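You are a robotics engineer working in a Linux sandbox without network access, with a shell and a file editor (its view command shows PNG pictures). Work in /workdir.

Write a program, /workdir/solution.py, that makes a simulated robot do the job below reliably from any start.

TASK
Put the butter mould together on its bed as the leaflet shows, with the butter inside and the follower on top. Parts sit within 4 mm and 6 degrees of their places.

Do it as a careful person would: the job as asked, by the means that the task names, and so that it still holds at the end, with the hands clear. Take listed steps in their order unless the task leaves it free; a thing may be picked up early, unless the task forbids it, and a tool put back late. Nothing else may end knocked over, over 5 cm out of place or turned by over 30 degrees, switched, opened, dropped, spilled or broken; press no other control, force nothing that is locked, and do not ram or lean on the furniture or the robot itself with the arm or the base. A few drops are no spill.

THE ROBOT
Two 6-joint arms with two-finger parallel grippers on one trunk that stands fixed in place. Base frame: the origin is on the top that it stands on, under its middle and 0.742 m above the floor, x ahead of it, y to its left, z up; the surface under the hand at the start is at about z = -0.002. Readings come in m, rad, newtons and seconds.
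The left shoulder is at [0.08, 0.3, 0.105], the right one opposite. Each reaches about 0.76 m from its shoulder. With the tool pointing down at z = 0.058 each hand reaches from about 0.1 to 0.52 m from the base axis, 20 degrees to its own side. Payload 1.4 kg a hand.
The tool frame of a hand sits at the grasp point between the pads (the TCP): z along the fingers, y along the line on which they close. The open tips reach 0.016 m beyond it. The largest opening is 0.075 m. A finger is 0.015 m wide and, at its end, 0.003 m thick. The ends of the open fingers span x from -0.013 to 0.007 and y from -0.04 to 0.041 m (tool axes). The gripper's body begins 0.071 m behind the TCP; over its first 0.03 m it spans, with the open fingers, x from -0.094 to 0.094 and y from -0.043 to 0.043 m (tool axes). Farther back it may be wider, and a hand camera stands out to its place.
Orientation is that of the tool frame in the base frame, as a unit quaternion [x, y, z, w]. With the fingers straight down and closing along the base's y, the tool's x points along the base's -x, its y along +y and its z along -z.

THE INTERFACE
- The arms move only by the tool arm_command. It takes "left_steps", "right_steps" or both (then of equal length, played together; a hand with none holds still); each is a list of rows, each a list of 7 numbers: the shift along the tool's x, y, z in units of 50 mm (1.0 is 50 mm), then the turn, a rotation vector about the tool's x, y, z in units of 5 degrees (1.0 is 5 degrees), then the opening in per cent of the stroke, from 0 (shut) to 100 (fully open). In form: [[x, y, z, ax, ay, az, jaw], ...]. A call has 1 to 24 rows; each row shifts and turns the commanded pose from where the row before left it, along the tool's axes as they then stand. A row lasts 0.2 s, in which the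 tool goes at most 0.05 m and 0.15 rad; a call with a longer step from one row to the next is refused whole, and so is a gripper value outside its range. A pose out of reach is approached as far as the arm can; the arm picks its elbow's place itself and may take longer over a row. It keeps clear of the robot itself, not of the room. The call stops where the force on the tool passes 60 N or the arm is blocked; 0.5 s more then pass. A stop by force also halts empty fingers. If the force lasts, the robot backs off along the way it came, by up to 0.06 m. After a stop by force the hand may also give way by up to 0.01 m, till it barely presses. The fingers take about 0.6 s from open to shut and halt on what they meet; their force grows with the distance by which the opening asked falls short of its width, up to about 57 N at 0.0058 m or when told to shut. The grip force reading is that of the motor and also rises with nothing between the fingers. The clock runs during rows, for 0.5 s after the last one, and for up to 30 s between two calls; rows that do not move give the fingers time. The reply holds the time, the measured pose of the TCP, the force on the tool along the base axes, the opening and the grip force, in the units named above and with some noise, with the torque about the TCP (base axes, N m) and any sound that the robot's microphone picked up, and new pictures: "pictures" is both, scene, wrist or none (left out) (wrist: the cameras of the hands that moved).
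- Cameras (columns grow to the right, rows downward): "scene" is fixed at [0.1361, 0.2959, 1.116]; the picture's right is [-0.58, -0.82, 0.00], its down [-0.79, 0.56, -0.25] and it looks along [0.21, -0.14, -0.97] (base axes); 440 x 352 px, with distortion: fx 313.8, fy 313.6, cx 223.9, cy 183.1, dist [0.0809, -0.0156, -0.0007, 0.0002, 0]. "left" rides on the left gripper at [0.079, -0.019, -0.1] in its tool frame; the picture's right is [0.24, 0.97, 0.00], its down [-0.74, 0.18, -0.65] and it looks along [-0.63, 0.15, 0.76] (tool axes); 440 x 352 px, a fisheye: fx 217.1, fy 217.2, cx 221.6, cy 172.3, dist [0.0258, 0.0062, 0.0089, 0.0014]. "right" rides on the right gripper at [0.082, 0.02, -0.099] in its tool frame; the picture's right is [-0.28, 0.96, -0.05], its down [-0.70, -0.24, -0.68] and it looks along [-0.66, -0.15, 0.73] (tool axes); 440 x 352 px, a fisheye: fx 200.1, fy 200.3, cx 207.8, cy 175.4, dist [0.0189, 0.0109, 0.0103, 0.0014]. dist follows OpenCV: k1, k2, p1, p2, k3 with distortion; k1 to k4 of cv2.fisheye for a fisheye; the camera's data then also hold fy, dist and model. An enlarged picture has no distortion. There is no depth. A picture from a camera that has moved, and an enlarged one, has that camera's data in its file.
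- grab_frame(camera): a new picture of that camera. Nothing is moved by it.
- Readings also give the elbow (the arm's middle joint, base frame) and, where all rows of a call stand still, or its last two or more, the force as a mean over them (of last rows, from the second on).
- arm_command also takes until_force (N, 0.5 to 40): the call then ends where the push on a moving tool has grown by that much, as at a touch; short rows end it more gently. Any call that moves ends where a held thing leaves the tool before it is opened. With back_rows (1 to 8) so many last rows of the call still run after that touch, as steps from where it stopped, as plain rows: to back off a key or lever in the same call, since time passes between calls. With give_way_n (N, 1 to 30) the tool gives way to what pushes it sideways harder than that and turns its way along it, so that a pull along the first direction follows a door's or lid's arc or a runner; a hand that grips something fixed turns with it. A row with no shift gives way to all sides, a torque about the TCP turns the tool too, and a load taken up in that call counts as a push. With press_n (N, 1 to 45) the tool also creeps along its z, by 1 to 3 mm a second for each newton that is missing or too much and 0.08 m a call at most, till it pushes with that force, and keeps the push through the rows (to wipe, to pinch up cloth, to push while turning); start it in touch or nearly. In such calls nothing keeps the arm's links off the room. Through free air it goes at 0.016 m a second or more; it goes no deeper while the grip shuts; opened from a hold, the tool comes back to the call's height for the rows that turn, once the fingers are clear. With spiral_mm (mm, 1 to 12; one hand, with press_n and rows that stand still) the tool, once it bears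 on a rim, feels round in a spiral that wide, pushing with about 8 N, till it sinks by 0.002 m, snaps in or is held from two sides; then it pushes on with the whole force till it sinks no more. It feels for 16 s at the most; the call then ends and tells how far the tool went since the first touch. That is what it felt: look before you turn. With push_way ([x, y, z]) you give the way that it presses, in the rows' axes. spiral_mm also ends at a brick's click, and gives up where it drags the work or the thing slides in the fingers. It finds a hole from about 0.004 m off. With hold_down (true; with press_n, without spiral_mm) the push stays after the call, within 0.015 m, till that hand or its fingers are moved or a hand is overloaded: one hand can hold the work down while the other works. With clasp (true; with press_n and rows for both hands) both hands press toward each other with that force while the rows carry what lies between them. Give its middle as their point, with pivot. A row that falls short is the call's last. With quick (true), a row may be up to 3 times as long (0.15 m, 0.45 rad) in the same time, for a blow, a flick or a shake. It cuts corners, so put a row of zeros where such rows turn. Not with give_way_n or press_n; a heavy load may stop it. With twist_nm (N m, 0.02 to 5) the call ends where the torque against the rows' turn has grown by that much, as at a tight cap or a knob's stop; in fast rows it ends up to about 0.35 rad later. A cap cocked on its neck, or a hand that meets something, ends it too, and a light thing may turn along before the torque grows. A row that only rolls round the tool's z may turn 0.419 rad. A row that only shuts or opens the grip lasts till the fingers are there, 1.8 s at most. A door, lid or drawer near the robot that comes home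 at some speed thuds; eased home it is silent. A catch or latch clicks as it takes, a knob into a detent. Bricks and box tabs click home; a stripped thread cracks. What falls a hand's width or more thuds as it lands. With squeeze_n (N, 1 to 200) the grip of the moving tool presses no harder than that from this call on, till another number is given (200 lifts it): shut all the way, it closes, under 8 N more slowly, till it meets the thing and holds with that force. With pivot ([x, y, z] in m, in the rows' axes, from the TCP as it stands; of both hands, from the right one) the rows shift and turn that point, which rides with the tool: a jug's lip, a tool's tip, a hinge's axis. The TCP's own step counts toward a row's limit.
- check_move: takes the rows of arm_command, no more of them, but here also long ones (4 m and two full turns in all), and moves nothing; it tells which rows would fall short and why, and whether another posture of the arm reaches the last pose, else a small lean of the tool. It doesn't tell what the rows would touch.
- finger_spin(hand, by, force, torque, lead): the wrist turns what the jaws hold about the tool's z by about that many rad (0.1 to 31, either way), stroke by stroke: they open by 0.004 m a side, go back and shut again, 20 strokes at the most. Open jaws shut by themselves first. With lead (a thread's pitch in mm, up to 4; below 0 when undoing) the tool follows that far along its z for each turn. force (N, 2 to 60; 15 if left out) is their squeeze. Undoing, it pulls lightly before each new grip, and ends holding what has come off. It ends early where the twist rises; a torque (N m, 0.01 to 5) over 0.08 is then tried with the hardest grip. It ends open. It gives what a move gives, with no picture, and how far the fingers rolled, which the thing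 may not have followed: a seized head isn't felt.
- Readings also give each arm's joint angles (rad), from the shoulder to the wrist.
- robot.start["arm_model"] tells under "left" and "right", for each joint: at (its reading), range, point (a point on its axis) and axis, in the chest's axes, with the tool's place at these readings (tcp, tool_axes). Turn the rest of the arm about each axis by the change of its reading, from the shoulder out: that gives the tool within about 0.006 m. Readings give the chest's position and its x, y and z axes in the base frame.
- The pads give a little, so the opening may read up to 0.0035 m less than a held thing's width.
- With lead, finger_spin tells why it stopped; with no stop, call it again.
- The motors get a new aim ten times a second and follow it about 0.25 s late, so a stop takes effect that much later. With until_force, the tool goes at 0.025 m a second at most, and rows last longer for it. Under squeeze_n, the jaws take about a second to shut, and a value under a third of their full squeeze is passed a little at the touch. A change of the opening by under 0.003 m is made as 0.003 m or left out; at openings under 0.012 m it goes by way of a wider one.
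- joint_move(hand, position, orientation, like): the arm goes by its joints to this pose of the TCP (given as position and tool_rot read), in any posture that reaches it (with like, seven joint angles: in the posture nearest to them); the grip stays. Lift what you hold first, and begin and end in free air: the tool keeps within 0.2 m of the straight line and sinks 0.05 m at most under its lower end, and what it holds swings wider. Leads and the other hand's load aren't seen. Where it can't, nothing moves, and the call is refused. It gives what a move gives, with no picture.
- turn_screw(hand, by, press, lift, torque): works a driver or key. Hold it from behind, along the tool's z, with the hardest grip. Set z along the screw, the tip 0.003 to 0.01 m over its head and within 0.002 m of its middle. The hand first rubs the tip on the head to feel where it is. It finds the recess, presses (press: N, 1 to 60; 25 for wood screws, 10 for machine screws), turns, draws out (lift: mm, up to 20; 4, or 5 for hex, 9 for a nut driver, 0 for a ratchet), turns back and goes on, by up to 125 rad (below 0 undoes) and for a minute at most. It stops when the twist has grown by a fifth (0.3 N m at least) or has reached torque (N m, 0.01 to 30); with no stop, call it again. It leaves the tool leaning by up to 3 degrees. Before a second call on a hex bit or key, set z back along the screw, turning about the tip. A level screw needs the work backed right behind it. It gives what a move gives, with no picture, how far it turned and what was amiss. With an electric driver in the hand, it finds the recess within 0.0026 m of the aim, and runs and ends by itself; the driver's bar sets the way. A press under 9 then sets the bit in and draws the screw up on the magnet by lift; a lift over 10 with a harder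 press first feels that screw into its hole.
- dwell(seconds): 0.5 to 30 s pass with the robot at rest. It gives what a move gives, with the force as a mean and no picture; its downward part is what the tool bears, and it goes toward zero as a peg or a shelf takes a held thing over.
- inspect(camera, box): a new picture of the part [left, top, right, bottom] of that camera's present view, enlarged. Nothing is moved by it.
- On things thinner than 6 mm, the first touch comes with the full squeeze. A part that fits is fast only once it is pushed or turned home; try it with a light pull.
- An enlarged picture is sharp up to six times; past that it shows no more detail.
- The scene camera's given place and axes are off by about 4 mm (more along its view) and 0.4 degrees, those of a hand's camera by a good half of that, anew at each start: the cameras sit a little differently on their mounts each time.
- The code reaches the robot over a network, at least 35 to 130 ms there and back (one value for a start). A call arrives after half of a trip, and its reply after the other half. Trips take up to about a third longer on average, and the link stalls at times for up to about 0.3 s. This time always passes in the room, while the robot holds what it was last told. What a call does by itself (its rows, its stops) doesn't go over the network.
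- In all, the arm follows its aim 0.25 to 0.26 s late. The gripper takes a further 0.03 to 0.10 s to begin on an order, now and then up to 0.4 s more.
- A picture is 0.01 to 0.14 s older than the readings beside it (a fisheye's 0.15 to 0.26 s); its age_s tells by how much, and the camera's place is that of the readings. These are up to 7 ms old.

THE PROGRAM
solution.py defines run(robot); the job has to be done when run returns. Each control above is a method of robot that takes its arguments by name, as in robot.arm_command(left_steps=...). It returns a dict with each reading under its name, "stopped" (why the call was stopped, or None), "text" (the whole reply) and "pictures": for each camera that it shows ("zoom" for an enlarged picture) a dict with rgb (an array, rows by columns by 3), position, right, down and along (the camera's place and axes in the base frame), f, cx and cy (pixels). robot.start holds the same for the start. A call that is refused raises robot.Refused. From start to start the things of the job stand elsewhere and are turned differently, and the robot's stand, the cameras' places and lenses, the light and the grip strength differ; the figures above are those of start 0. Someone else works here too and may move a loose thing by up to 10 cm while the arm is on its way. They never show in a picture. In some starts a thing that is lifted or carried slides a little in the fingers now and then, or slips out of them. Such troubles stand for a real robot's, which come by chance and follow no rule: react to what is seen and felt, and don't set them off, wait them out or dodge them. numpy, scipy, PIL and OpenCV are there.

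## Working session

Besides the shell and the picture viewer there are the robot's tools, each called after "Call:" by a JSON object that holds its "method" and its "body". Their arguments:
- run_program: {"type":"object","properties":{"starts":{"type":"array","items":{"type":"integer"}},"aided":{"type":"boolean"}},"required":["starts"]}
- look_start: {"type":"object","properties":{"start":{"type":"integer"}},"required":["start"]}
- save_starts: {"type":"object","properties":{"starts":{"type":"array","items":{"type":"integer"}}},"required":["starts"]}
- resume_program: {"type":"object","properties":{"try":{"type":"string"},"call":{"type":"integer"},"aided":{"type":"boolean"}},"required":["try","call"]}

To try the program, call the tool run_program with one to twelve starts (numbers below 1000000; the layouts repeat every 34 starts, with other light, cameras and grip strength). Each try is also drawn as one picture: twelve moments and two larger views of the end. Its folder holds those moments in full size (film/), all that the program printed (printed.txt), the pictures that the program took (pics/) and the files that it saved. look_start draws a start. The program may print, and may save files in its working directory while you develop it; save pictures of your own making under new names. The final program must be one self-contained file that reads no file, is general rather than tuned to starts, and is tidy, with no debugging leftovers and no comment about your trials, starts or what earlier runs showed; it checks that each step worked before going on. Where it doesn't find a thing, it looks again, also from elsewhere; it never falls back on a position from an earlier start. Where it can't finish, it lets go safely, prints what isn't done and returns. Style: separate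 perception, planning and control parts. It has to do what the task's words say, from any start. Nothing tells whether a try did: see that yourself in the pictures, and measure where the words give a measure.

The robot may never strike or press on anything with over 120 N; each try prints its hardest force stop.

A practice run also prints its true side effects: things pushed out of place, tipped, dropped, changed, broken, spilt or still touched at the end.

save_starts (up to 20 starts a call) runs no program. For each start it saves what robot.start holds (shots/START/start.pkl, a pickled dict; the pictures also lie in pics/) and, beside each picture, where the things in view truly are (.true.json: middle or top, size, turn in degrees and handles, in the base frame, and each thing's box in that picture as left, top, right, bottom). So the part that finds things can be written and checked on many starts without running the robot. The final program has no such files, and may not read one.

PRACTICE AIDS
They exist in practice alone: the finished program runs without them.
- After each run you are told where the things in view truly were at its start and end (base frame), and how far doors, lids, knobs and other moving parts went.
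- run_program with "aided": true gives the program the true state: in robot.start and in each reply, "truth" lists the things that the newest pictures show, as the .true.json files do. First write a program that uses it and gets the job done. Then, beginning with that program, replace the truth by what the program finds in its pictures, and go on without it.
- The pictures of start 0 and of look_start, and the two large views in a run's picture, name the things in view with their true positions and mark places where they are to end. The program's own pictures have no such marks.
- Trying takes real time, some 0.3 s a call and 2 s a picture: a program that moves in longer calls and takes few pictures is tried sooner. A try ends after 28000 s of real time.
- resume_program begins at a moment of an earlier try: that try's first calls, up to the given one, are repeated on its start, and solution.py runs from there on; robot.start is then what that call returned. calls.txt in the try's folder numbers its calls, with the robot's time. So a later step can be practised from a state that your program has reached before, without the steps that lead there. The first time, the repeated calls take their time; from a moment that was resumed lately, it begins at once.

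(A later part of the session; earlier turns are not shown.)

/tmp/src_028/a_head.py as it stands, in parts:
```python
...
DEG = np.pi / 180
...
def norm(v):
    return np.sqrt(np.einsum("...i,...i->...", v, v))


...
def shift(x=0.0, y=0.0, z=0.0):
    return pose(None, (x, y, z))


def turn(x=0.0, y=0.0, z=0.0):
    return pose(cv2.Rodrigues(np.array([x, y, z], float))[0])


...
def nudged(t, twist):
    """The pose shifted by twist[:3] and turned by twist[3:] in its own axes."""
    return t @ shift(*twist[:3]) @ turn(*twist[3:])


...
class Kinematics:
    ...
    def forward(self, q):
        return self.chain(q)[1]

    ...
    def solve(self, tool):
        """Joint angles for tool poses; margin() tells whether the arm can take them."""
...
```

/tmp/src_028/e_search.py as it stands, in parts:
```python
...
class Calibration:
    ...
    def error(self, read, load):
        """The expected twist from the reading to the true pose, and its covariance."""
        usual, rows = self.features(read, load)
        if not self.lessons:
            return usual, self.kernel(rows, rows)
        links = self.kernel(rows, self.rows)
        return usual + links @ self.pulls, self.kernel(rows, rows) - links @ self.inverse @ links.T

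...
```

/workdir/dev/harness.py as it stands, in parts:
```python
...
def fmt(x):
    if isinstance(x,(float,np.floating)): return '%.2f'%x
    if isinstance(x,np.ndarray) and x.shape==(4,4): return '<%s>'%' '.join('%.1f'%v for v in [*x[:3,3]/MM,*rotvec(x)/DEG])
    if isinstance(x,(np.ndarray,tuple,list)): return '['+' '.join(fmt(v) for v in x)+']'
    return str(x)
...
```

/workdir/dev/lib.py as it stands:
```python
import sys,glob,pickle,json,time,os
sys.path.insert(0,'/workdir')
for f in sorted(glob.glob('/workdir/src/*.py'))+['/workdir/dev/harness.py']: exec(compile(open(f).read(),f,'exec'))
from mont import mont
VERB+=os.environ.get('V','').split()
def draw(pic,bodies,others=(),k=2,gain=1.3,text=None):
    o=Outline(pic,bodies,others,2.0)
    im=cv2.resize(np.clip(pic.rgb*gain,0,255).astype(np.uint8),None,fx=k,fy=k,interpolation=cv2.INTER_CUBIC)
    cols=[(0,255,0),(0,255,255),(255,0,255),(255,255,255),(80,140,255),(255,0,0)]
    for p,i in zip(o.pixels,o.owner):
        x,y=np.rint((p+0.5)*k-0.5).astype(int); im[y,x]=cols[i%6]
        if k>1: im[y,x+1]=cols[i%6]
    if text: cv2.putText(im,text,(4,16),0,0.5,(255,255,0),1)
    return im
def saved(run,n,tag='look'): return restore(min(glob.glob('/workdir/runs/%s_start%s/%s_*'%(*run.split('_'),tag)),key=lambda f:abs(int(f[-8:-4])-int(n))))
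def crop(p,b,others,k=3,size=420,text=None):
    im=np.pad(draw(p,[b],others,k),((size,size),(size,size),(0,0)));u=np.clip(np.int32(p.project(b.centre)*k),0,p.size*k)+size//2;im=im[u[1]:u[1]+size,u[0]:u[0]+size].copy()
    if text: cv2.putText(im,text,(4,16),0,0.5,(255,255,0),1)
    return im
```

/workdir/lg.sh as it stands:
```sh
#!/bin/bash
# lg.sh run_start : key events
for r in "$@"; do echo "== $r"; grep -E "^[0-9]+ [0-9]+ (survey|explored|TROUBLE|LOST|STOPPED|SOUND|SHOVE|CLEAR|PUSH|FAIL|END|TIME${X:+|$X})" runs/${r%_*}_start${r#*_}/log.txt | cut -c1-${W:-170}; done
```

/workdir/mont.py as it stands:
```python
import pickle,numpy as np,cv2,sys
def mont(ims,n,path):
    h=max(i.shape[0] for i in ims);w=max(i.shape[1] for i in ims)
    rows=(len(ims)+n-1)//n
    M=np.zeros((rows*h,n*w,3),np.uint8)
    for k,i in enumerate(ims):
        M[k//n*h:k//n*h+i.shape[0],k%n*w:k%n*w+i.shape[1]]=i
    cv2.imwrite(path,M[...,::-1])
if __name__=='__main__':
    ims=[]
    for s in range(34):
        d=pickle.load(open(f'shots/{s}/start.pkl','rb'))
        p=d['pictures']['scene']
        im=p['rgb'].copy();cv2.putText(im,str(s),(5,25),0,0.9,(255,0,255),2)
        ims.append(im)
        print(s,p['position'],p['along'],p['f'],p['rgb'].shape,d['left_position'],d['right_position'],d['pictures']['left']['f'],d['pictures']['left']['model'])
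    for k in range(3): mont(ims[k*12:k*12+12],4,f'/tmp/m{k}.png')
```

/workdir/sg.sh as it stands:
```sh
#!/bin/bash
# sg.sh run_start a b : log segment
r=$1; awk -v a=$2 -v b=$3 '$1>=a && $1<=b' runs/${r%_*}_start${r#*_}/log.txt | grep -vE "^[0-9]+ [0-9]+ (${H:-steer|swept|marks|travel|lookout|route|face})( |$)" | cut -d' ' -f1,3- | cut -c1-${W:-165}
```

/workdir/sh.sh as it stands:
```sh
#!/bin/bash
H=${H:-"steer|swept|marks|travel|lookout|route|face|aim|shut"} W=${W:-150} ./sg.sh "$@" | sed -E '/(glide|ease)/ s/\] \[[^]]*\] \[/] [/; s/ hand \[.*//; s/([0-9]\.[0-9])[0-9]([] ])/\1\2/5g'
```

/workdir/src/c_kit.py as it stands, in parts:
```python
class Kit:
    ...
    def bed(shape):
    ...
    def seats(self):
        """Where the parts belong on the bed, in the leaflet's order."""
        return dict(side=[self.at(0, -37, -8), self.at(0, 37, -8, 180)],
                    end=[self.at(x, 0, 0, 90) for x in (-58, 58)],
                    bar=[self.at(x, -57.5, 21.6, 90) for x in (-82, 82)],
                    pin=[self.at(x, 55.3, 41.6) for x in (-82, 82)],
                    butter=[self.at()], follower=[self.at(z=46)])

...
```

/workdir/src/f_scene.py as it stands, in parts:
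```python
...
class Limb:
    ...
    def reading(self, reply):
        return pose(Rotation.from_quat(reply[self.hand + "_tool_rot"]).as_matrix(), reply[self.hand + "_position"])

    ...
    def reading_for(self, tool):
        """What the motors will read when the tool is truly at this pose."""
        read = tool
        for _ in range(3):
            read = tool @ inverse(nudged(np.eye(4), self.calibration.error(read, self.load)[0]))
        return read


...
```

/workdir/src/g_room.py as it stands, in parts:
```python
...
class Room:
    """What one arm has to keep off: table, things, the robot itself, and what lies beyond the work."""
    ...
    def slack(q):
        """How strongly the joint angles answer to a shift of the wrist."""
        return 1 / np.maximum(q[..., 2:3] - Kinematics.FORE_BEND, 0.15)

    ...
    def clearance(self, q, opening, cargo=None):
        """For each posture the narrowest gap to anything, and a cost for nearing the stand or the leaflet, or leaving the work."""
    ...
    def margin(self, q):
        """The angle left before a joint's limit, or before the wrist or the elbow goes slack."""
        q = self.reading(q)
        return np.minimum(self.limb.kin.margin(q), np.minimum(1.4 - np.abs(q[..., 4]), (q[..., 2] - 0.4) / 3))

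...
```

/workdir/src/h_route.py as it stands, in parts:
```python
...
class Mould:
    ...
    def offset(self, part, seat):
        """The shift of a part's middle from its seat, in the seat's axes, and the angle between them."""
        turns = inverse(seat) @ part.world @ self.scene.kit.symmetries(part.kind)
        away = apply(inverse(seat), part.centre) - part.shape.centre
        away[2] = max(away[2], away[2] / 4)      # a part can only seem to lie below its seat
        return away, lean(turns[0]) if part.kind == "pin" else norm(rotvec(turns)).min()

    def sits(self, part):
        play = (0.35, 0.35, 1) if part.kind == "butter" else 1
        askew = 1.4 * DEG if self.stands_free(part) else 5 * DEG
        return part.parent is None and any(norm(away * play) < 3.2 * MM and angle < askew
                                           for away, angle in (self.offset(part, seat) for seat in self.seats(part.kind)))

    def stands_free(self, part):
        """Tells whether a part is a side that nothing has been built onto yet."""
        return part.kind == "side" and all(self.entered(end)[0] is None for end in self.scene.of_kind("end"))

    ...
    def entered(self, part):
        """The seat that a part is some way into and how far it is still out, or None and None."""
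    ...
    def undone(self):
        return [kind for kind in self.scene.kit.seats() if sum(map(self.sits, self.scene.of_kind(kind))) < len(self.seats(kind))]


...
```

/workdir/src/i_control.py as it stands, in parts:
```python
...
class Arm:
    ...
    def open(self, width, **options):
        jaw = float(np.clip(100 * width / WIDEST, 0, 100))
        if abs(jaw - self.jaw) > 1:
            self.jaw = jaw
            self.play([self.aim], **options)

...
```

```bash
cd /workdir && sed -n '/^class Calibration/,/^class Cameras/p' src/*.py | head -230
```

```text
class Calibration:
    """Learns where one hand truly is when its motors give a certain reading.

    The error, a twist of the tool, is linear in unknown joint offsets, sags and a misplaced foot.
    What these leave over is taken to be alike in like postures: a Gaussian process.
    """

    MASSES = np.array([1.2, 0.6, 0.4, 0.6])                 # kg at elbow, wrist pitch, wrist yaw and palm
    SAG = np.array([0, 0.45, 0.75, 4.8, 8.9, 4]) * DEG      # of each joint, under a kilogram on a lever of a metre
    FOOT_SHIFT = np.array([4 * MM, 0, 0, 0, -0.85 * DEG, 0])
    OFFSET = np.array([1.4, 0.6, 0.7, 3, 2, 2.8]) * DEG
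    PLAY = np.array([2.2, 0.6, 0.8, 1.0, 1.3, 1.7]) / 1000

    def __init__(self, kin):
        self.kin, self.lessons = kin, {}
        self.digest()

    def features(self, read, load):
        """The usual error at a reading, and a row for each of its numbers.

        A row holds the posture and then the weights of the unknowns: twelve that belong to this
        posture alone, twelve that like postures share, and the rest, which hold everywhere.
        """
        q = self.kin.solve(read)
        jacobian, points = self.kin.jacobian(q), self.kin.chain(q + 1e-4 * np.eye(7, 6))
        heights = np.column_stack([points[0][:, 1:, 2], (points[1] @ (-0.044, 0, -0.09, 1))[:, 2]]) @ self.MASSES
        own_sag = jacobian * self.SAG * (heights[6] - heights[:6]) / 1e-4
        load_sag = -jacobian * self.SAG * (load * read[2, :3] @ jacobian[:3])
        foot = carry(inverse(read) @ shift(*self.kin.foot))
        stretch = np.append((read[:3, 3] - self.kin.foot) @ read[:3, :3], (0, 0, 0))
        rows = np.column_stack([np.tile(q, (6, 1)),
                                jacobian * self.PLAY, np.sqrt(spread(0.2, 0.05)),
                                jacobian * 0.15 * DEG, np.sqrt(spread(0.5, 0.1)),
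                                jacobian * self.OFFSET, 0.45 * own_sag, 1.5 * load_sag, 0.006 * stretch,
                                foot @ np.sqrt(spread((11, 6, 4), (0.25, 0.5, 1))), np.sqrt(spread(1.1, 0.25))])
        return (own_sag + load_sag).sum(1) + foot @ self.FOOT_SHIFT, rows

    @staticmethod
    def kernel(a, b):
        apart = cdist(a[:, :6], b[:, :6])
        shares = ((apart == 0, slice(6, 18)), (np.exp(-apart / 0.8), slice(18, 30)), (1, slice(30, None)))
        return sum(share * (a[:, some] @ b[:, some].T) for share, some in shares)

    def digest(self):
        if self.lessons:
            table = np.concatenate(list(self.lessons.values()))
            self.rows, values = table[:, :-1], table[:, -1]
            self.inverse = np.linalg.inv(self.kernel(self.rows, self.rows) + np.eye(len(table)))
            self.pulls = self.inverse @ values
            self.kin.offsets = self.pulls @ self.rows[:, 30:36] * self.OFFSET

    def error(self, read, load):
        """The expected twist from the reading to the true pose, and its covariance."""
        usual, rows = self.features(read, load)
        if not self.lessons:
            return usual, self.kernel(rows, rows)
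        links = self.kernel(rows, self.rows)
        return usual + links @ self.pulls, self.kernel(rows, rows) - links @ self.inverse @ links.T

    def learn(self, stance, expected, prior):
        """Takes in the pose and covariance that a fit has given a stance, less the ones that it began with."""
        root = np.linalg.inv(np.linalg.cholesky(prior))
        left, axes = np.linalg.eigh(root @ stance.doubt @ root.T)
        left, axes = np.maximum(left[left < 0.9], 1e-5), axes.T[left < 0.9] @ root
        axes = np.sqrt(1 / left - 1)[:, None] * axes
        usual, rows = self.features(stance.read, stance.load)
        before, after = (twist_between(stance.read, tool) for tool in (expected, stance.local))
        lesson = np.column_stack([rows[:len(axes), :6], axes @ rows[:, 6:], axes @ (before - usual) + axes @ (after - before) / (1 - left)])
        self.lessons[stance] = np.vstack([self.lessons.pop(stance, lesson[:0]), lesson])
        self.digest()
        self.weed()

    def forget(self, stance):
        if self.lessons.pop(stance, None) is not None:
            self.digest()

    def weed(self):
        """Forgets an earlier lesson that is far at odds with all the others."""
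        bounds = np.cumsum([0, *map(len, self.lessons.values())])[:-1]
        odds = [self.pulls[a:b] @ np.linalg.solve(self.inverse[a:b, a:b], self.pulls[a:b]) for a, b in zip(bounds, bounds[1:])]
        if max(odds, default=0) > 20:
            debug("WEED", np.argmax(odds), len(odds), max(odds))
            self.forget(list(self.lessons)[np.argmax(odds)])


class Stance(Frame):
    """The true tool pose of an arm at one reading, with the camera and the solids that ride on it."""

    def __init__(self, limb, read, opening):
        super().__init__()
        self.limb, self.read, self.opening, self.load = limb, read, opening, limb.load
        self.expect()
        figure = limb.figure
        self.camera = Frame(figure.mount, self)
        links = inverse(self.local) @ figure.link_poses(figure.kin.solve(self.local))
        self.solids = [Body("robot", shape, shift(y=sign * opening / 2), self) for sign, shape in figure.gloves.items()]
        self.solids += [Body("robot", shape, where, self) for shape, where in zip([figure.PALM, *figure.LINKS], [None, *links])]
        self.bracket = [Body("robot", figure.CAMERA, None, self.camera), Body("robot", figure.stalk, None, self)]

    def expect(self):
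        """Goes back to the pose that is to be expected from what the other stances have shown."""
        self.limb.calibration.forget(self)
        error, self.doubt = self.limb.calibration.error(self.read, self.load)
        self.local = nudged(self.read, error)


class Limb:
    """What is known of one arm."""

    def __init__(self, hand, start):
        self.hand, self.held, self.load, self.width, self.stance = hand, None, 0.0, 0.0, None
        self.figure = Figure(hand, inverse(self.reading(start)) @ Picture.placed(start["pictures"][hand]))
        self.kin, self.calibration = self.figure.kin, Calibration(self.figure.kin)
        self.setbacks = []      # the postures in which steps have failed
        self.update(start)

    def reading(self, reply):
        return pose(Rotation.from_quat(reply[self.hand + "_tool_rot"]).as_matrix(), reply[self.hand + "_position"])

    def update(self, reply):
        read, opening, old = self.reading(reply), reply[self.hand + "_grip_width"], self.stance
        if not old or abs(opening - old.opening) > MM or norm(twist_between(old.read, read) * (1, 1, 1, 0.07, 0.07, 0.07)) > 0.4 * MM:
            self.stance = Stance(self, read, opening)
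        if self.held:
            self.held.parent = self.stance

    @property
    def tool(self):
        return self.stance.local

    @property
    def posture(self):
        return self.kin.solve(self.tool)

    @property
    def cargo(self):
        """Points of the held part in the tool's frame."""
        return apply(self.held.local, dots(self.held.shape)) if self.held else None

    def take(self, part):
        part.attach(self.stance)
        self.held, self.load, self.width = part, Kit.MASSES[part.kind] * (part.shape.mm / MM) ** 3, self.stance.opening

    def still_holds(self):
        return self.stance.opening > max(0.35 * self.width, 2.5 * MM)

    def let_go(self):
        if self.held:
            self.held.attach(None)
        self.held, self.load = None, 0.0

    def reading_for(self, tool):
        """What the motors will read when the tool is truly at this pose."""
        read = tool
        for _ in range(3):
            read = tool @ inverse(nudged(np.eye(4), self.calibration.error(read, self.load)[0]))
        return read


class Cameras:
```

```bash
cd /workdir && cat > /tmp/t4.py <<'EOF'
exec(open('/workdir/dev/lib.py').read())
for run,n in (('052_353',609),('052_379',700),('052_404',500),('052_391',500)):
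  job=saved(run,n,'ck');S=job.scene;rnd=np.random.default_rng(0)
  for limb in S.cameras.limbs.values():
    room=Room(S,limb);T=[]
    for _ in range(3000):
        T.append(shift(rnd.uniform(.09,.2),rnd.uniform(-.1,.45),.02)@turn(*rnd.normal(size=2)*.3)@turn(z=rnd.uniform(0,6.3))@turn(y=np.pi))
    q=limb.kin.solve(np.array(T));q=q[room.margin(q)>.05];g=room.clearance(q,.04)[0];q=q[g>-.005][:60]
    t=time.time();ex=np.array([limb.reading_for(x) for x in limb.kin.forward(q)]);t=(time.time()-t)/len(q)
    def err(r): e=norm((limb.kin.forward(r)-ex)[:,:3,3])*1000;return '%.1f/%.1f'%(np.sqrt((e**2).mean()),e.max())
    read=np.array([(0,0.2,2.6,.4,0,0),(0,.3,1.7,1,0,0),(0,.95,.65,1.1,0,0)]);read[:,0]=np.arctan2(*(S.bed.centre-limb.kin.foot)[1::-1])
    true=limb.kin.solve(np.array([nudged(x,limb.calibration.error(x,0)[0]) for x in limb.kin.forward(read)]))
    r3=q+np.stack([np.interp(room.slack(q)[:,0],room.slack(true)[:,0],c) for c in (read-true).T],-1)
    print(run,limb.hand,len(q),'%.1fms'%(t*1000),'none',err(q),'now',err(room.reading(q)),'three',err(r3))
EOF
OMP_NUM_THREADS=1 python /tmp/t4.py
```

```text
052_353 left 60 1.7ms none 20.0/30.0 now 17.1/26.2 three 18.3/28.5
052_353 right 60 1.7ms none 14.8/20.9 now 3.9/7.1 three 3.6/8.6
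052_379 left 60 1.8ms none 12.9/19.4 now 5.7/9.5 three 7.3/12.3
052_379 right 60 1.8ms none 10.7/14.2 now 7.0/10.5 three 7.7/10.6
052_404 left 60 1.6ms none 9.2/15.3 now 6.0/9.6 three 7.3/12.7
052_404 right 60 1.6ms none 5.4/8.2 now 2.9/4.6 three 3.0/5.4
052_391 left 60 1.7ms none 9.9/14.8 now 7.7/10.7 three 8.5/13.7
052_391 right 60 1.7ms none 3.1/8.2 now 2.5/6.1 three 2.5/6.1
```

```bash
cd /workdir && sed -n '1,/^ROBOT\|^def robot_shape/p' src/c_kit.py | sed -n '8,135p'; X="LEG|BRING" W=150 ./lg.sh 052_379 | tail -22
```

```text
    its head, with x toward the tip, and a pin's in its head, with z away from the tip.
    """

    MASSES = dict(side=0.14, end=0.03, bar=0.03, pin=0.05, butter=0.22, follower=0.08, block=0.08)

    def __init__(self, scale):
        self.scale, self.mm = scale, scale * MM
        spacings = dict(bed=2, holder=3, side=1.5, end=1.5, bar=1, pin=0.7, butter=2, follower=1.5, block=2)
        self.shapes = {kind: getattr(self, kind)(Shape(scale, spacing)) for kind, spacing in spacings.items()}
        self.pinched_butter = self.butter(Shape(scale, 2), 50.7)
        self.pinched_butter.hue = self.shapes["butter"].hue

    def at(self, x=0.0, y=0.0, z=0.0, degrees=0.0):
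        return shift(x * self.mm, y * self.mm, z * self.mm) @ turn(z=degrees * DEG)

    def body(self, kind, local=None, parent=None):
        return Body(kind, self.shapes[kind], local, parent)

    @staticmethod
    def bed(shape):
        plate = [about(0, 269.6), (-75, 80), (-22, 0)]
        shape.box(plate, WALNUT, [[about(0, 211.6), about(y, 17.2), (-8, 1)] for y in (-37, 37)])
        bolts = list(itertools.product((-122, 122), (-60, 65)))
        for x, y in bolts:
            shape.solid([(x + 5.6 * np.sin(a), y + 5.6 * np.cos(a), z)
                         for a in np.arange(6) * np.pi / 3 for z in (0, 4)], WHITE)
        for x in (-82, 82):
            shape.hole(x, 55, 0, 5.25)
        return shape.finish(plate, *[[about(x, 12), about(y, 12), (0, 4)] for x, y in bolts])

    @staticmethod
    def holder(shape):
        plate = [about(0, 236), about(0, 156), (0, 18)]
        shape.box(plate, TEAK)
        return shape.finish(plate)

    @staticmethod
    def side(shape):
        board = [about(0, 210), about(0, 16), (0, 66)]
        mortises = [[about(x, 19.8), (-9, 9), (29.6, 44)] for x in (-82, 82)]
        dados = [[about(x, 13.4), (2, 9), (-1, 67)] for x in (-58, 58)]
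        shape.box(board, MAPLE, mortises + dados)
        return shape.finish(board)

    @staticmethod
    def end(shape):
        board = [about(0, 68.4), about(0, 12), (0, 58)]
        shape.rounded_box(board, 1.3, MAPLE)
        return shape.finish(board)

    @staticmethod
    def bar(shape):
        head, shaft = [about(0, 24), about(0, 26), (0, 24)], [(12, 121), about(0, 17.9), (0, 12)]
        shape.rounded_box(head, 2.0, TEAK)
        shape.solid(list(itertools.product(*shaft)) + list(itertools.product([127], about(0, 12.4), (2.4, 9.6))), TEAK)
        shape.hole(113, 0, 12, 4.1)
        return shape.finish(head, [(12, 127), about(0, 18), (0, 12)])

    @staticmethod
    def pin(shape):
        shape.turned([(-8, 9), (6, 9), (8, 7)], BRASS, rings=[0, 1, 2])
        shape.turned([(-52, 2), (-46, 3.5), (-8, 3.5)], BRASS, rings=[0])
        return shape.finish([about(0, 17), about(0, 17), (-8, 8)], [about(0, 7), about(0, 7), (-52, -8)])

    @staticmethod
    def butter(shape, width=53):
        pat = [about(0, 98), about(0, width), (0, 46)]
        shape.rounded_box(pat, 5.0, BUTTER)
        return shape.finish(pat)

    @staticmethod
    def follower(shape):
        plate = [about(0, 100.8), about(0, 55.8), (0, 18)]
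        shape.rounded_box(plate, 2.0, BEECH)
        shape.turned([(18, 10.5), (41, 10.5)], BEECH)
        shape.turned([(41, 13), (43, 15), (51, 15), (53, 13)], BEECH, rings=[1, 2])
        return shape.finish(plate, [about(0, 28), about(0, 28), (18, 53)])

    @staticmethod
    def block(shape):
        block = [about(0, 90), about(0, 44), about(0, 32)]
        shape.box(block, TEAK)
        return shape.finish(block)

    def in_holder(self):
        return [("side", self.at(0, 6, 5)), ("side", self.at(0, 56, 5)),
                ("end", self.at(-55, -56, 5)), ("end", self.at(55, -56, 5))]

    def seats(self):
        """Where the parts belong on the bed, in the leaflet's order."""
        return dict(side=[self.at(0, -37, -8), self.at(0, 37, -8, 180)],
                    end=[self.at(x, 0, 0, 90) for x in (-58, 58)],
                    bar=[self.at(x, -57.5, 21.6, 90) for x in (-82, 82)],
                    pin=[self.at(x, 55.3, 41.6) for x in (-82, 82)],
                    butter=[self.at()], follower=[self.at(z=46)])

    def flips(self, kind):
        """The four half turns, none included, that leave a part's bounding box as it is."""
        middle = shift(*self.shapes[kind].centre)
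        return middle @ np.array([turn(*np.pi * axis) for axis in np.eye(4, 3)[::-1]]) @ inverse(middle)

    def symmetries(self, kind):
        if kind == "pin":
            return np.array([turn(z=k * np.pi / 12) for k in range(24)])
        return self.flips(kind)[:dict(side=1, bar=1, block=1, follower=2).get(kind, 4)]

    def lying(self, kind, x=0.0, y=0.0):
        """A thing turned by so many degrees about its x axis and then the y axis, resting on a level top."""
        turned, shape = turn(y=y * DEG) @ turn(x=x * DEG), self.shapes[kind]
        return shift(*-apply(turned, shape.centre)[:2], -apply(turned, shape.corners)[:, 2].min()) @ turned

    def rests(self, kind, fallen=False):
        """The ways in which a thing is laid out, the usual one first, and those in which it may land."""
        laid = dict(pin=[(0, -82.5), (180, 0), (0, -110), (0, -62)], block=[(0, 0), (90, 0), (0, 90)]).get(kind, [(0, 0)])
        landed = dict(side=[(90, 0), (-90, 0)], end=[(90, 0), (0, 90)], bar=[(90, 2), (-90, 2), (180, 6)],
                      butter=[(90, 0), (0, 90)], follower=[(90, 0), (111, 0), (180, 0)]).get(kind, [])
        return [self.lying(kind, *degrees) for degrees in laid + landed * fallen]


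def leaflet(scale, foot):
    """A card that leans back, toward the y of its foot's pose, with the room for its prop behind it."""
    shape = Shape(scale, 6)
    shape.box([about(0, 420), (0, 2), (0, 306)], WHITE)
    return Body("leaflet", shape.finish([about(0, 424), (0, 110), (0, 308)]), foot @ turn(x=-30 * DEG))


def robot_shape(*boxes, guards=()):
637 1409 BRING False 2.26 <9.6 -0.2 4.2 -155.6 0.6 90.2> <336.9 52.4 89.1 2.2 0.3 167.5>
638 1417 STOPPED stopped in row 18 (right hand): the held thing left the tool; the commanded pose is now the measured one
638 1417 TROUBLE stopped in row 18 (right hand): the held thing left the tool; the commanded pose is now the measured one
642 1420 LOST pin <349.3 -214.5 108.4 39.8 55.6 158.2>
670 1453 explored []
670 1494 LEG pin right 5.99 <9.4 -2.5 2.5 -139.6 18.4 97.8> <379.7 -313.7 6.1 -118.3 -1.7 -134.0> <344.1 -113.0 89.1 -1.6 0.9 -117.5>
692 1549 BRING False 3.78 <9.0 -2.5 2.5 -139.8 18.5 97.9> <344.1 -113.0 89.1 -1.6 0.9 -117.5>
722 1700 LEG pin right 11.89 <8.7 5.0 -0.1 115.6 31.0 -106.0> <133.2 -106.9 6.3 -19.1 -81.7 -21.5> <178.0 140.0 6.7 21.6 -80.5 -24.6>
748 1761 BRING False 5.39 <11.5 6.5 1.1 115.9 31.3 -105.5> <148.0 140.0 6.7 32.3 -77.9 -36.8>
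777 1810 LEG pin right 2.87 <5.0 5.0 7.2 50.5 -121.9 23.5> <148.1 138.6 6.1 32.1 -77.2 -36.8> <336.9 52.4 89.1 -1.4 1.0 -102.5>
796 1840 BRING False 2.15 <5.1 5.2 6.6 49.3 -121.2 24.1> <336.9 52.4 89.1 -1.4 1.0 -102.5>
829 1903 LEG butter left 4.03 <0.4 -0.0 44.4 -0.0 -170.0 -0.0> <226.0 230.7 -3.6 2.2 -0.1 -21.6> <200.0 170.0 -3.4 0.0 0.0 0.0>
856 1939 BRING False 4.00 <0.7 -4.2 44.6 0.5 -169.7 -1.5> <200.0 170.0 -3.4 0.0 0.0 0.0>
883 1974 LEG butter left 1.47 <-3.7 0.0 47.6 0.0 160.0 0.0> <199.6 161.6 -2.4 -1.3 0.2 -0.2> <283.6 -32.8 55.2 0.0 0.0 -87.5>
914 2017 BRING False 1.15 <-3.8 -4.2 47.9 -1.1 159.9 0.4> <283.6 -32.8 55.2 0.0 0.0 -87.5>
939 2060 LEG follower right 0.16 <3.7 -0.0 52.6 -177.3 0.0 31.3> <133.1 25.2 -2.9 -0.5 -1.0 -100.7> <283.2 -32.8 67.3 0.0 0.0 -87.5>
956 2087 BRING False 0.08 <4.0 -0.3 50.9 177.2 -0.2 -31.1> <283.2 -32.8 67.3 0.0 0.0 -87.5>
1030 2210 TROUBLE the hands cannot get at what comes next
1078 2291 TROUBLE the hands cannot get at what comes next
1126 2370 TROUBLE the hands cannot get at what comes next
1182 2466 END <283.6 -32.8 18.8 0.0 0.0 -87.5> 1.01 sid 0.8/0.5 end 0.0/0.0 end 0.1/0.0 bar 1.0/1.8 sid 0.4/0.4 bar 1.0/0.6 pin 0.9/0.0 pin 0.9/0.0 fo
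1182 2466 TIME real 2466 wait 1497 sim 1391
```

```bash
cd /workdir && ./sh.sh 052_379 985 1185 | grep -v "glide\|ease" | cut -c1-130 | head -60; tail -2 runs/052_start379/log.txt | cut -c1-300;  X="LEG bl|BRING" W=170 ./lg.sh 052_404 | grep -A1 "LEG bl\|LOST"
```

```text
985 look follower held 4 0.26 569 0.78 0.95 all 0.52 body [-0.0 -0.3 -0.2 -0.3 0.0 0.0]
985 placed follower True [0.06 -0.91 1.44] 0.34
991 look follower  4 0.32 739 0.81 0.95 all 0.52 body [0.6 -1.0 -0.3 0.1 0.1 0.2]
998 look side  4 0.62 1109 0.80 0.89 all 0.58 body [0.1 1.4 -0.2 1.0 -0.1 -0.0]
1002 look end  4 0.47 355 0.79 0.27 all 0.55 body [0.8 -0.2 -0.6 -0.4 -0.2 0.0]
1006 look end  4 0.57 280 0.72 0.90 all 0.55 body [-0.7 -0.0 -1.0 -0.5 0.1 -0.2]
1010 look bar  4 0.45 658 0.81 0.65 all 0.56 body [-0.7 -0.1 -0.4 0.2 -0.4 0.2]
1014 look side  4 0.62 1136 0.85 0.56 all 0.60 body [0.0 -0.0 0.1 -0.0 -0.0 -0.0]
1018 look bar  4 0.46 677 0.64 0.31 all 0.55 body [-0.0 -0.1 -0.1 0.1 -0.1 -0.0]
1022 look pin  4 0.58 333 0.69 0.49 all 0.61 body [-0.0 0.0 0.1 0.0 0.3 0.1]
1026 look pin  4 0.57 296 0.90 0.52 all 0.64 body [-0.0 -0.0 0.1 -0.0 0.1 0.0]
1030 look follower  4 0.33 816 0.79 0.97 all 0.56 body [-0.0 -0.2 0.2 0.0 -0.0 0.0]
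1030 TROUBLE the hands cannot get at what comes next
1040 look side  4 0.60 1235 0.85 0.88 all 0.54 body [0.1 0.1 -0.3 -0.9 -0.0 0.0]
1046 look side  4 0.66 1064 0.86 0.96 all 0.57 body [0.0 0.3 0.2 0.6 0.0 0.1]
1050 look end  4 0.50 276 0.79 0.20 all 0.55 body [0.7 -0.1 -0.2 -0.4 -0.0 0.0]
1054 look end  4 0.49 358 0.58 0.90 all 0.54 body [-0.2 -0.1 -0.1 0.0 -0.0 -0.2]
1058 look bar  4 0.44 714 0.82 0.68 all 0.55 body [0.0 -0.1 -0.1 -0.5 -0.0 0.0]
1062 look side  4 0.60 1084 0.84 0.58 all 0.56 body [-0.0 0.0 -0.0 0.0 0.0 -0.0]
1066 look bar  4 0.49 585 0.59 0.40 all 0.56 body [0.5 -0.2 -0.0 -0.0 -0.0 -0.0]
1070 look pin  4 0.57 200 0.52 0.49 all 0.61 body [-0.1 0.1 -0.0 0.2 0.2 0.0]
1074 look pin  4 0.56 319 0.89 0.54 all 0.61 body [-0.1 0.0 0.0 0.0 0.0 -0.1]
1078 look follower  4 0.36 878 0.79 0.96 all 0.56 body [-0.0 -0.1 0.4 -0.0 -0.2 0.0]
1078 TROUBLE the hands cannot get at what comes next
1088 look side  4 0.59 1126 0.84 0.79 all 0.53 body [0.0 0.2 -0.0 -0.9 -0.0 0.0]
1094 look side  4 0.59 1165 0.85 0.91 all 0.53 body [-0.0 -0.2 0.2 -0.0 0.0 0.0]
1098 look end  4 0.48 267 0.85 0.09 all 0.52 body [0.6 -0.1 -0.1 -0.5 -0.1 0.1]
1102 look end  4 0.57 260 0.59 0.67 all 0.52 body [-1.6 1.7 -0.4 2.0 0.2 -0.1]
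1106 look bar  4 0.44 723 0.77 0.66 all 0.53 body [-0.3 -0.0 -0.2 0.1 -0.2 0.0]
1110 look side  4 0.59 956 0.84 0.45 all 0.53 body [0.0 0.1 -0.0 0.0 0.0 0.0]
1114 look bar  4 0.47 505 0.56 0.32 all 0.53 body [0.0 -0.2 -0.1 0.1 -0.3 -0.0]
1118 look pin  4 0.58 156 0.47 0.28 all 0.59 body [-0.1 -0.0 -0.0 -0.0 0.0 0.0]
1122 look pin  4 0.57 273 0.80 0.28 all 0.59 body [0.0 0.0 -0.0 -0.3 -0.2 -0.0]
1126 look follower  4 0.32 836 0.77 0.91 all 0.53 body [-0.0 -0.2 0.3 0.1 -0.0 0.1]
1126 TROUBLE the hands cannot get at what comes next
1137 look side  4 0.63 941 0.84 0.89 all 0.56 body [-0.1 0.3 -0.1 0.0 0.1 0.0]
1143 look side  4 0.64 950 0.81 0.85 all 0.55 body [0.0 -0.2 -0.4 -0.2 -0.0 -0.0]
1147 look end  4 0.48 309 0.79 0.15 all 0.54 body [0.0 0.0 -0.5 -0.3 -0.0 -0.0]
1151 look end  4 0.55 267 0.64 0.68 all 0.53 body [-1.8 -0.1 -0.7 -0.3 0.5 0.0]
1155 look bar  4 0.42 677 0.76 0.66 all 0.54 body [0.1 0.1 -0.4 0.3 -0.2 -0.1]
1159 look side  4 0.62 1051 0.75 0.36 all 0.56 body [-0.2 -0.0 0.0 -0.1 0.0 0.0]
1163 look bar  4 0.43 399 0.38 0.16 all 0.55 body [0.5 -0.0 0.1 0.2 0.1 -0.0]
1167 look pin  4 0.61 279 0.64 0.20 all 0.59 body [0.1 0.1 0.1 0.3 0.0 0.0]
1171 look pin  4 0.52 257 0.75 0.20 all 0.58 body [-0.0 -0.2 0.2 -0.1 -0.2 0.0]
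1175 look follower  4 0.34 813 0.78 0.90 all 0.54 body [-0.0 0.1 0.0 0.1 0.0 0.0]
1182 END <283.6 -32.8 18.8 0.0 0.0 -87.5> 1.01 sid 0.8/0.5 end 0.0/0.0 end 0.1/0.0 bar 1.0/1.8 sid 0.4/0.4 bar 1.0/0.6 pin 0.9/0.0
1182 TIME real 2466 wait 1497 sim 1391
1182 2466 END <283.6 -32.8 18.8 0.0 0.0 -87.5> 1.01 sid 0.8/0.5 end 0.0/0.0 end 0.1/0.0 bar 1.0/1.8 sid 0.4/0.4 bar 1.0/0.6 pin 0.9/0.0 pin 0.9/0.0 fol 1.5/0.3 but 1.7/1.5
1182 2466 TIME real 2466 wait 1497 sim 1391
785 1569 LOST butter <639.5 -160.0 59.8 5.7 6.5 -100.9>
814 1624 explored []
--
858 1690 LOST butter <645.5 -146.9 1.6 -2.9 16.1 -153.8>
881 1717 explored []
```

```bash
cd /workdir && cat > /tmp/t5.py <<'EOF'
exec(open('/workdir/dev/lib.py').read())
job=saved(sys.argv[1],sys.argv[2],'ck');S=job.scene;M=job.mould
print(M.undone(),job.block_place,job.pushes)
for b in S.bodies:
    if M.seats(b.kind):
        o=min((M.offset(b,s) for s in M.seats(b.kind)),key=lambda o:norm(o[0]));print(b.kind,M.sits(b),fmt(o[0]*1000),'%.1f'%(o[1]/DEG),M.stands_free(b),M.entered(b)[1])
EOF
OMP_NUM_THREADS=1 python /tmp/t5.py 052_379 1030; ./lg.sh 052_391 | tail -5; ls runs/052_start391/ck_* | tail -5
```

```text
['side'] None {<__main__.Body object at 0x7f7734b7a970>: 1}
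side False [-0.52 -0.18 -0.15] 179.9 False None
end True [0.62 0.20 -0.26] 0.8 False -0.0002630543916585836
end True [0.61 -0.27 -0.28] 0.7 False -0.0002787516990724109
bar True [-0.26 0.46 0.60] 1.9 False 0.0002820738345105031
side True [0.35 -0.17 -0.04] 0.5 False -3.7282444005167295e-05
bar True [0.66 0.46 -0.02] 0.2 False -0.0006781922645782978
pin True [-0.70 0.59 0.60] 0.3 False 0.0006048148102875475
pin True [-0.52 -0.28 0.72] 0.1 False 0.0007155150289892692
follower True [0.79 -1.44 -0.08] 0.2 False -7.849580679416233e-05
butter True [-0.62 1.62 0.14] 1.5 False 0.00014441761195919944
652 1298 explored []
891 1767 PUSH end 4.64 right 3.07
918 1814 PUSH end 3.63 right 2.97
971 1893 END <333.6 61.7 21.2 -0.0 -0.0 -168.1> 1.05 sid 0.8/0.2 sid 0.8/0.4 end 0.1/0.0 end 0.1/0.0 fol 0.6/0.1 bar 1.3/0.4 bar 1.4/0.5 pin 0.6/0.0 pin 0.6/0.0 but 2.9/2
971 1893 TIME real 1893 wait 1197 sim 1043
runs/052_start391/ck_0852.pkl
runs/052_start391/ck_0891.pkl
runs/052_start391/ck_0918.pkl
runs/052_start391/ck_0925.pkl
runs/052_start391/ck_0964.pkl
```

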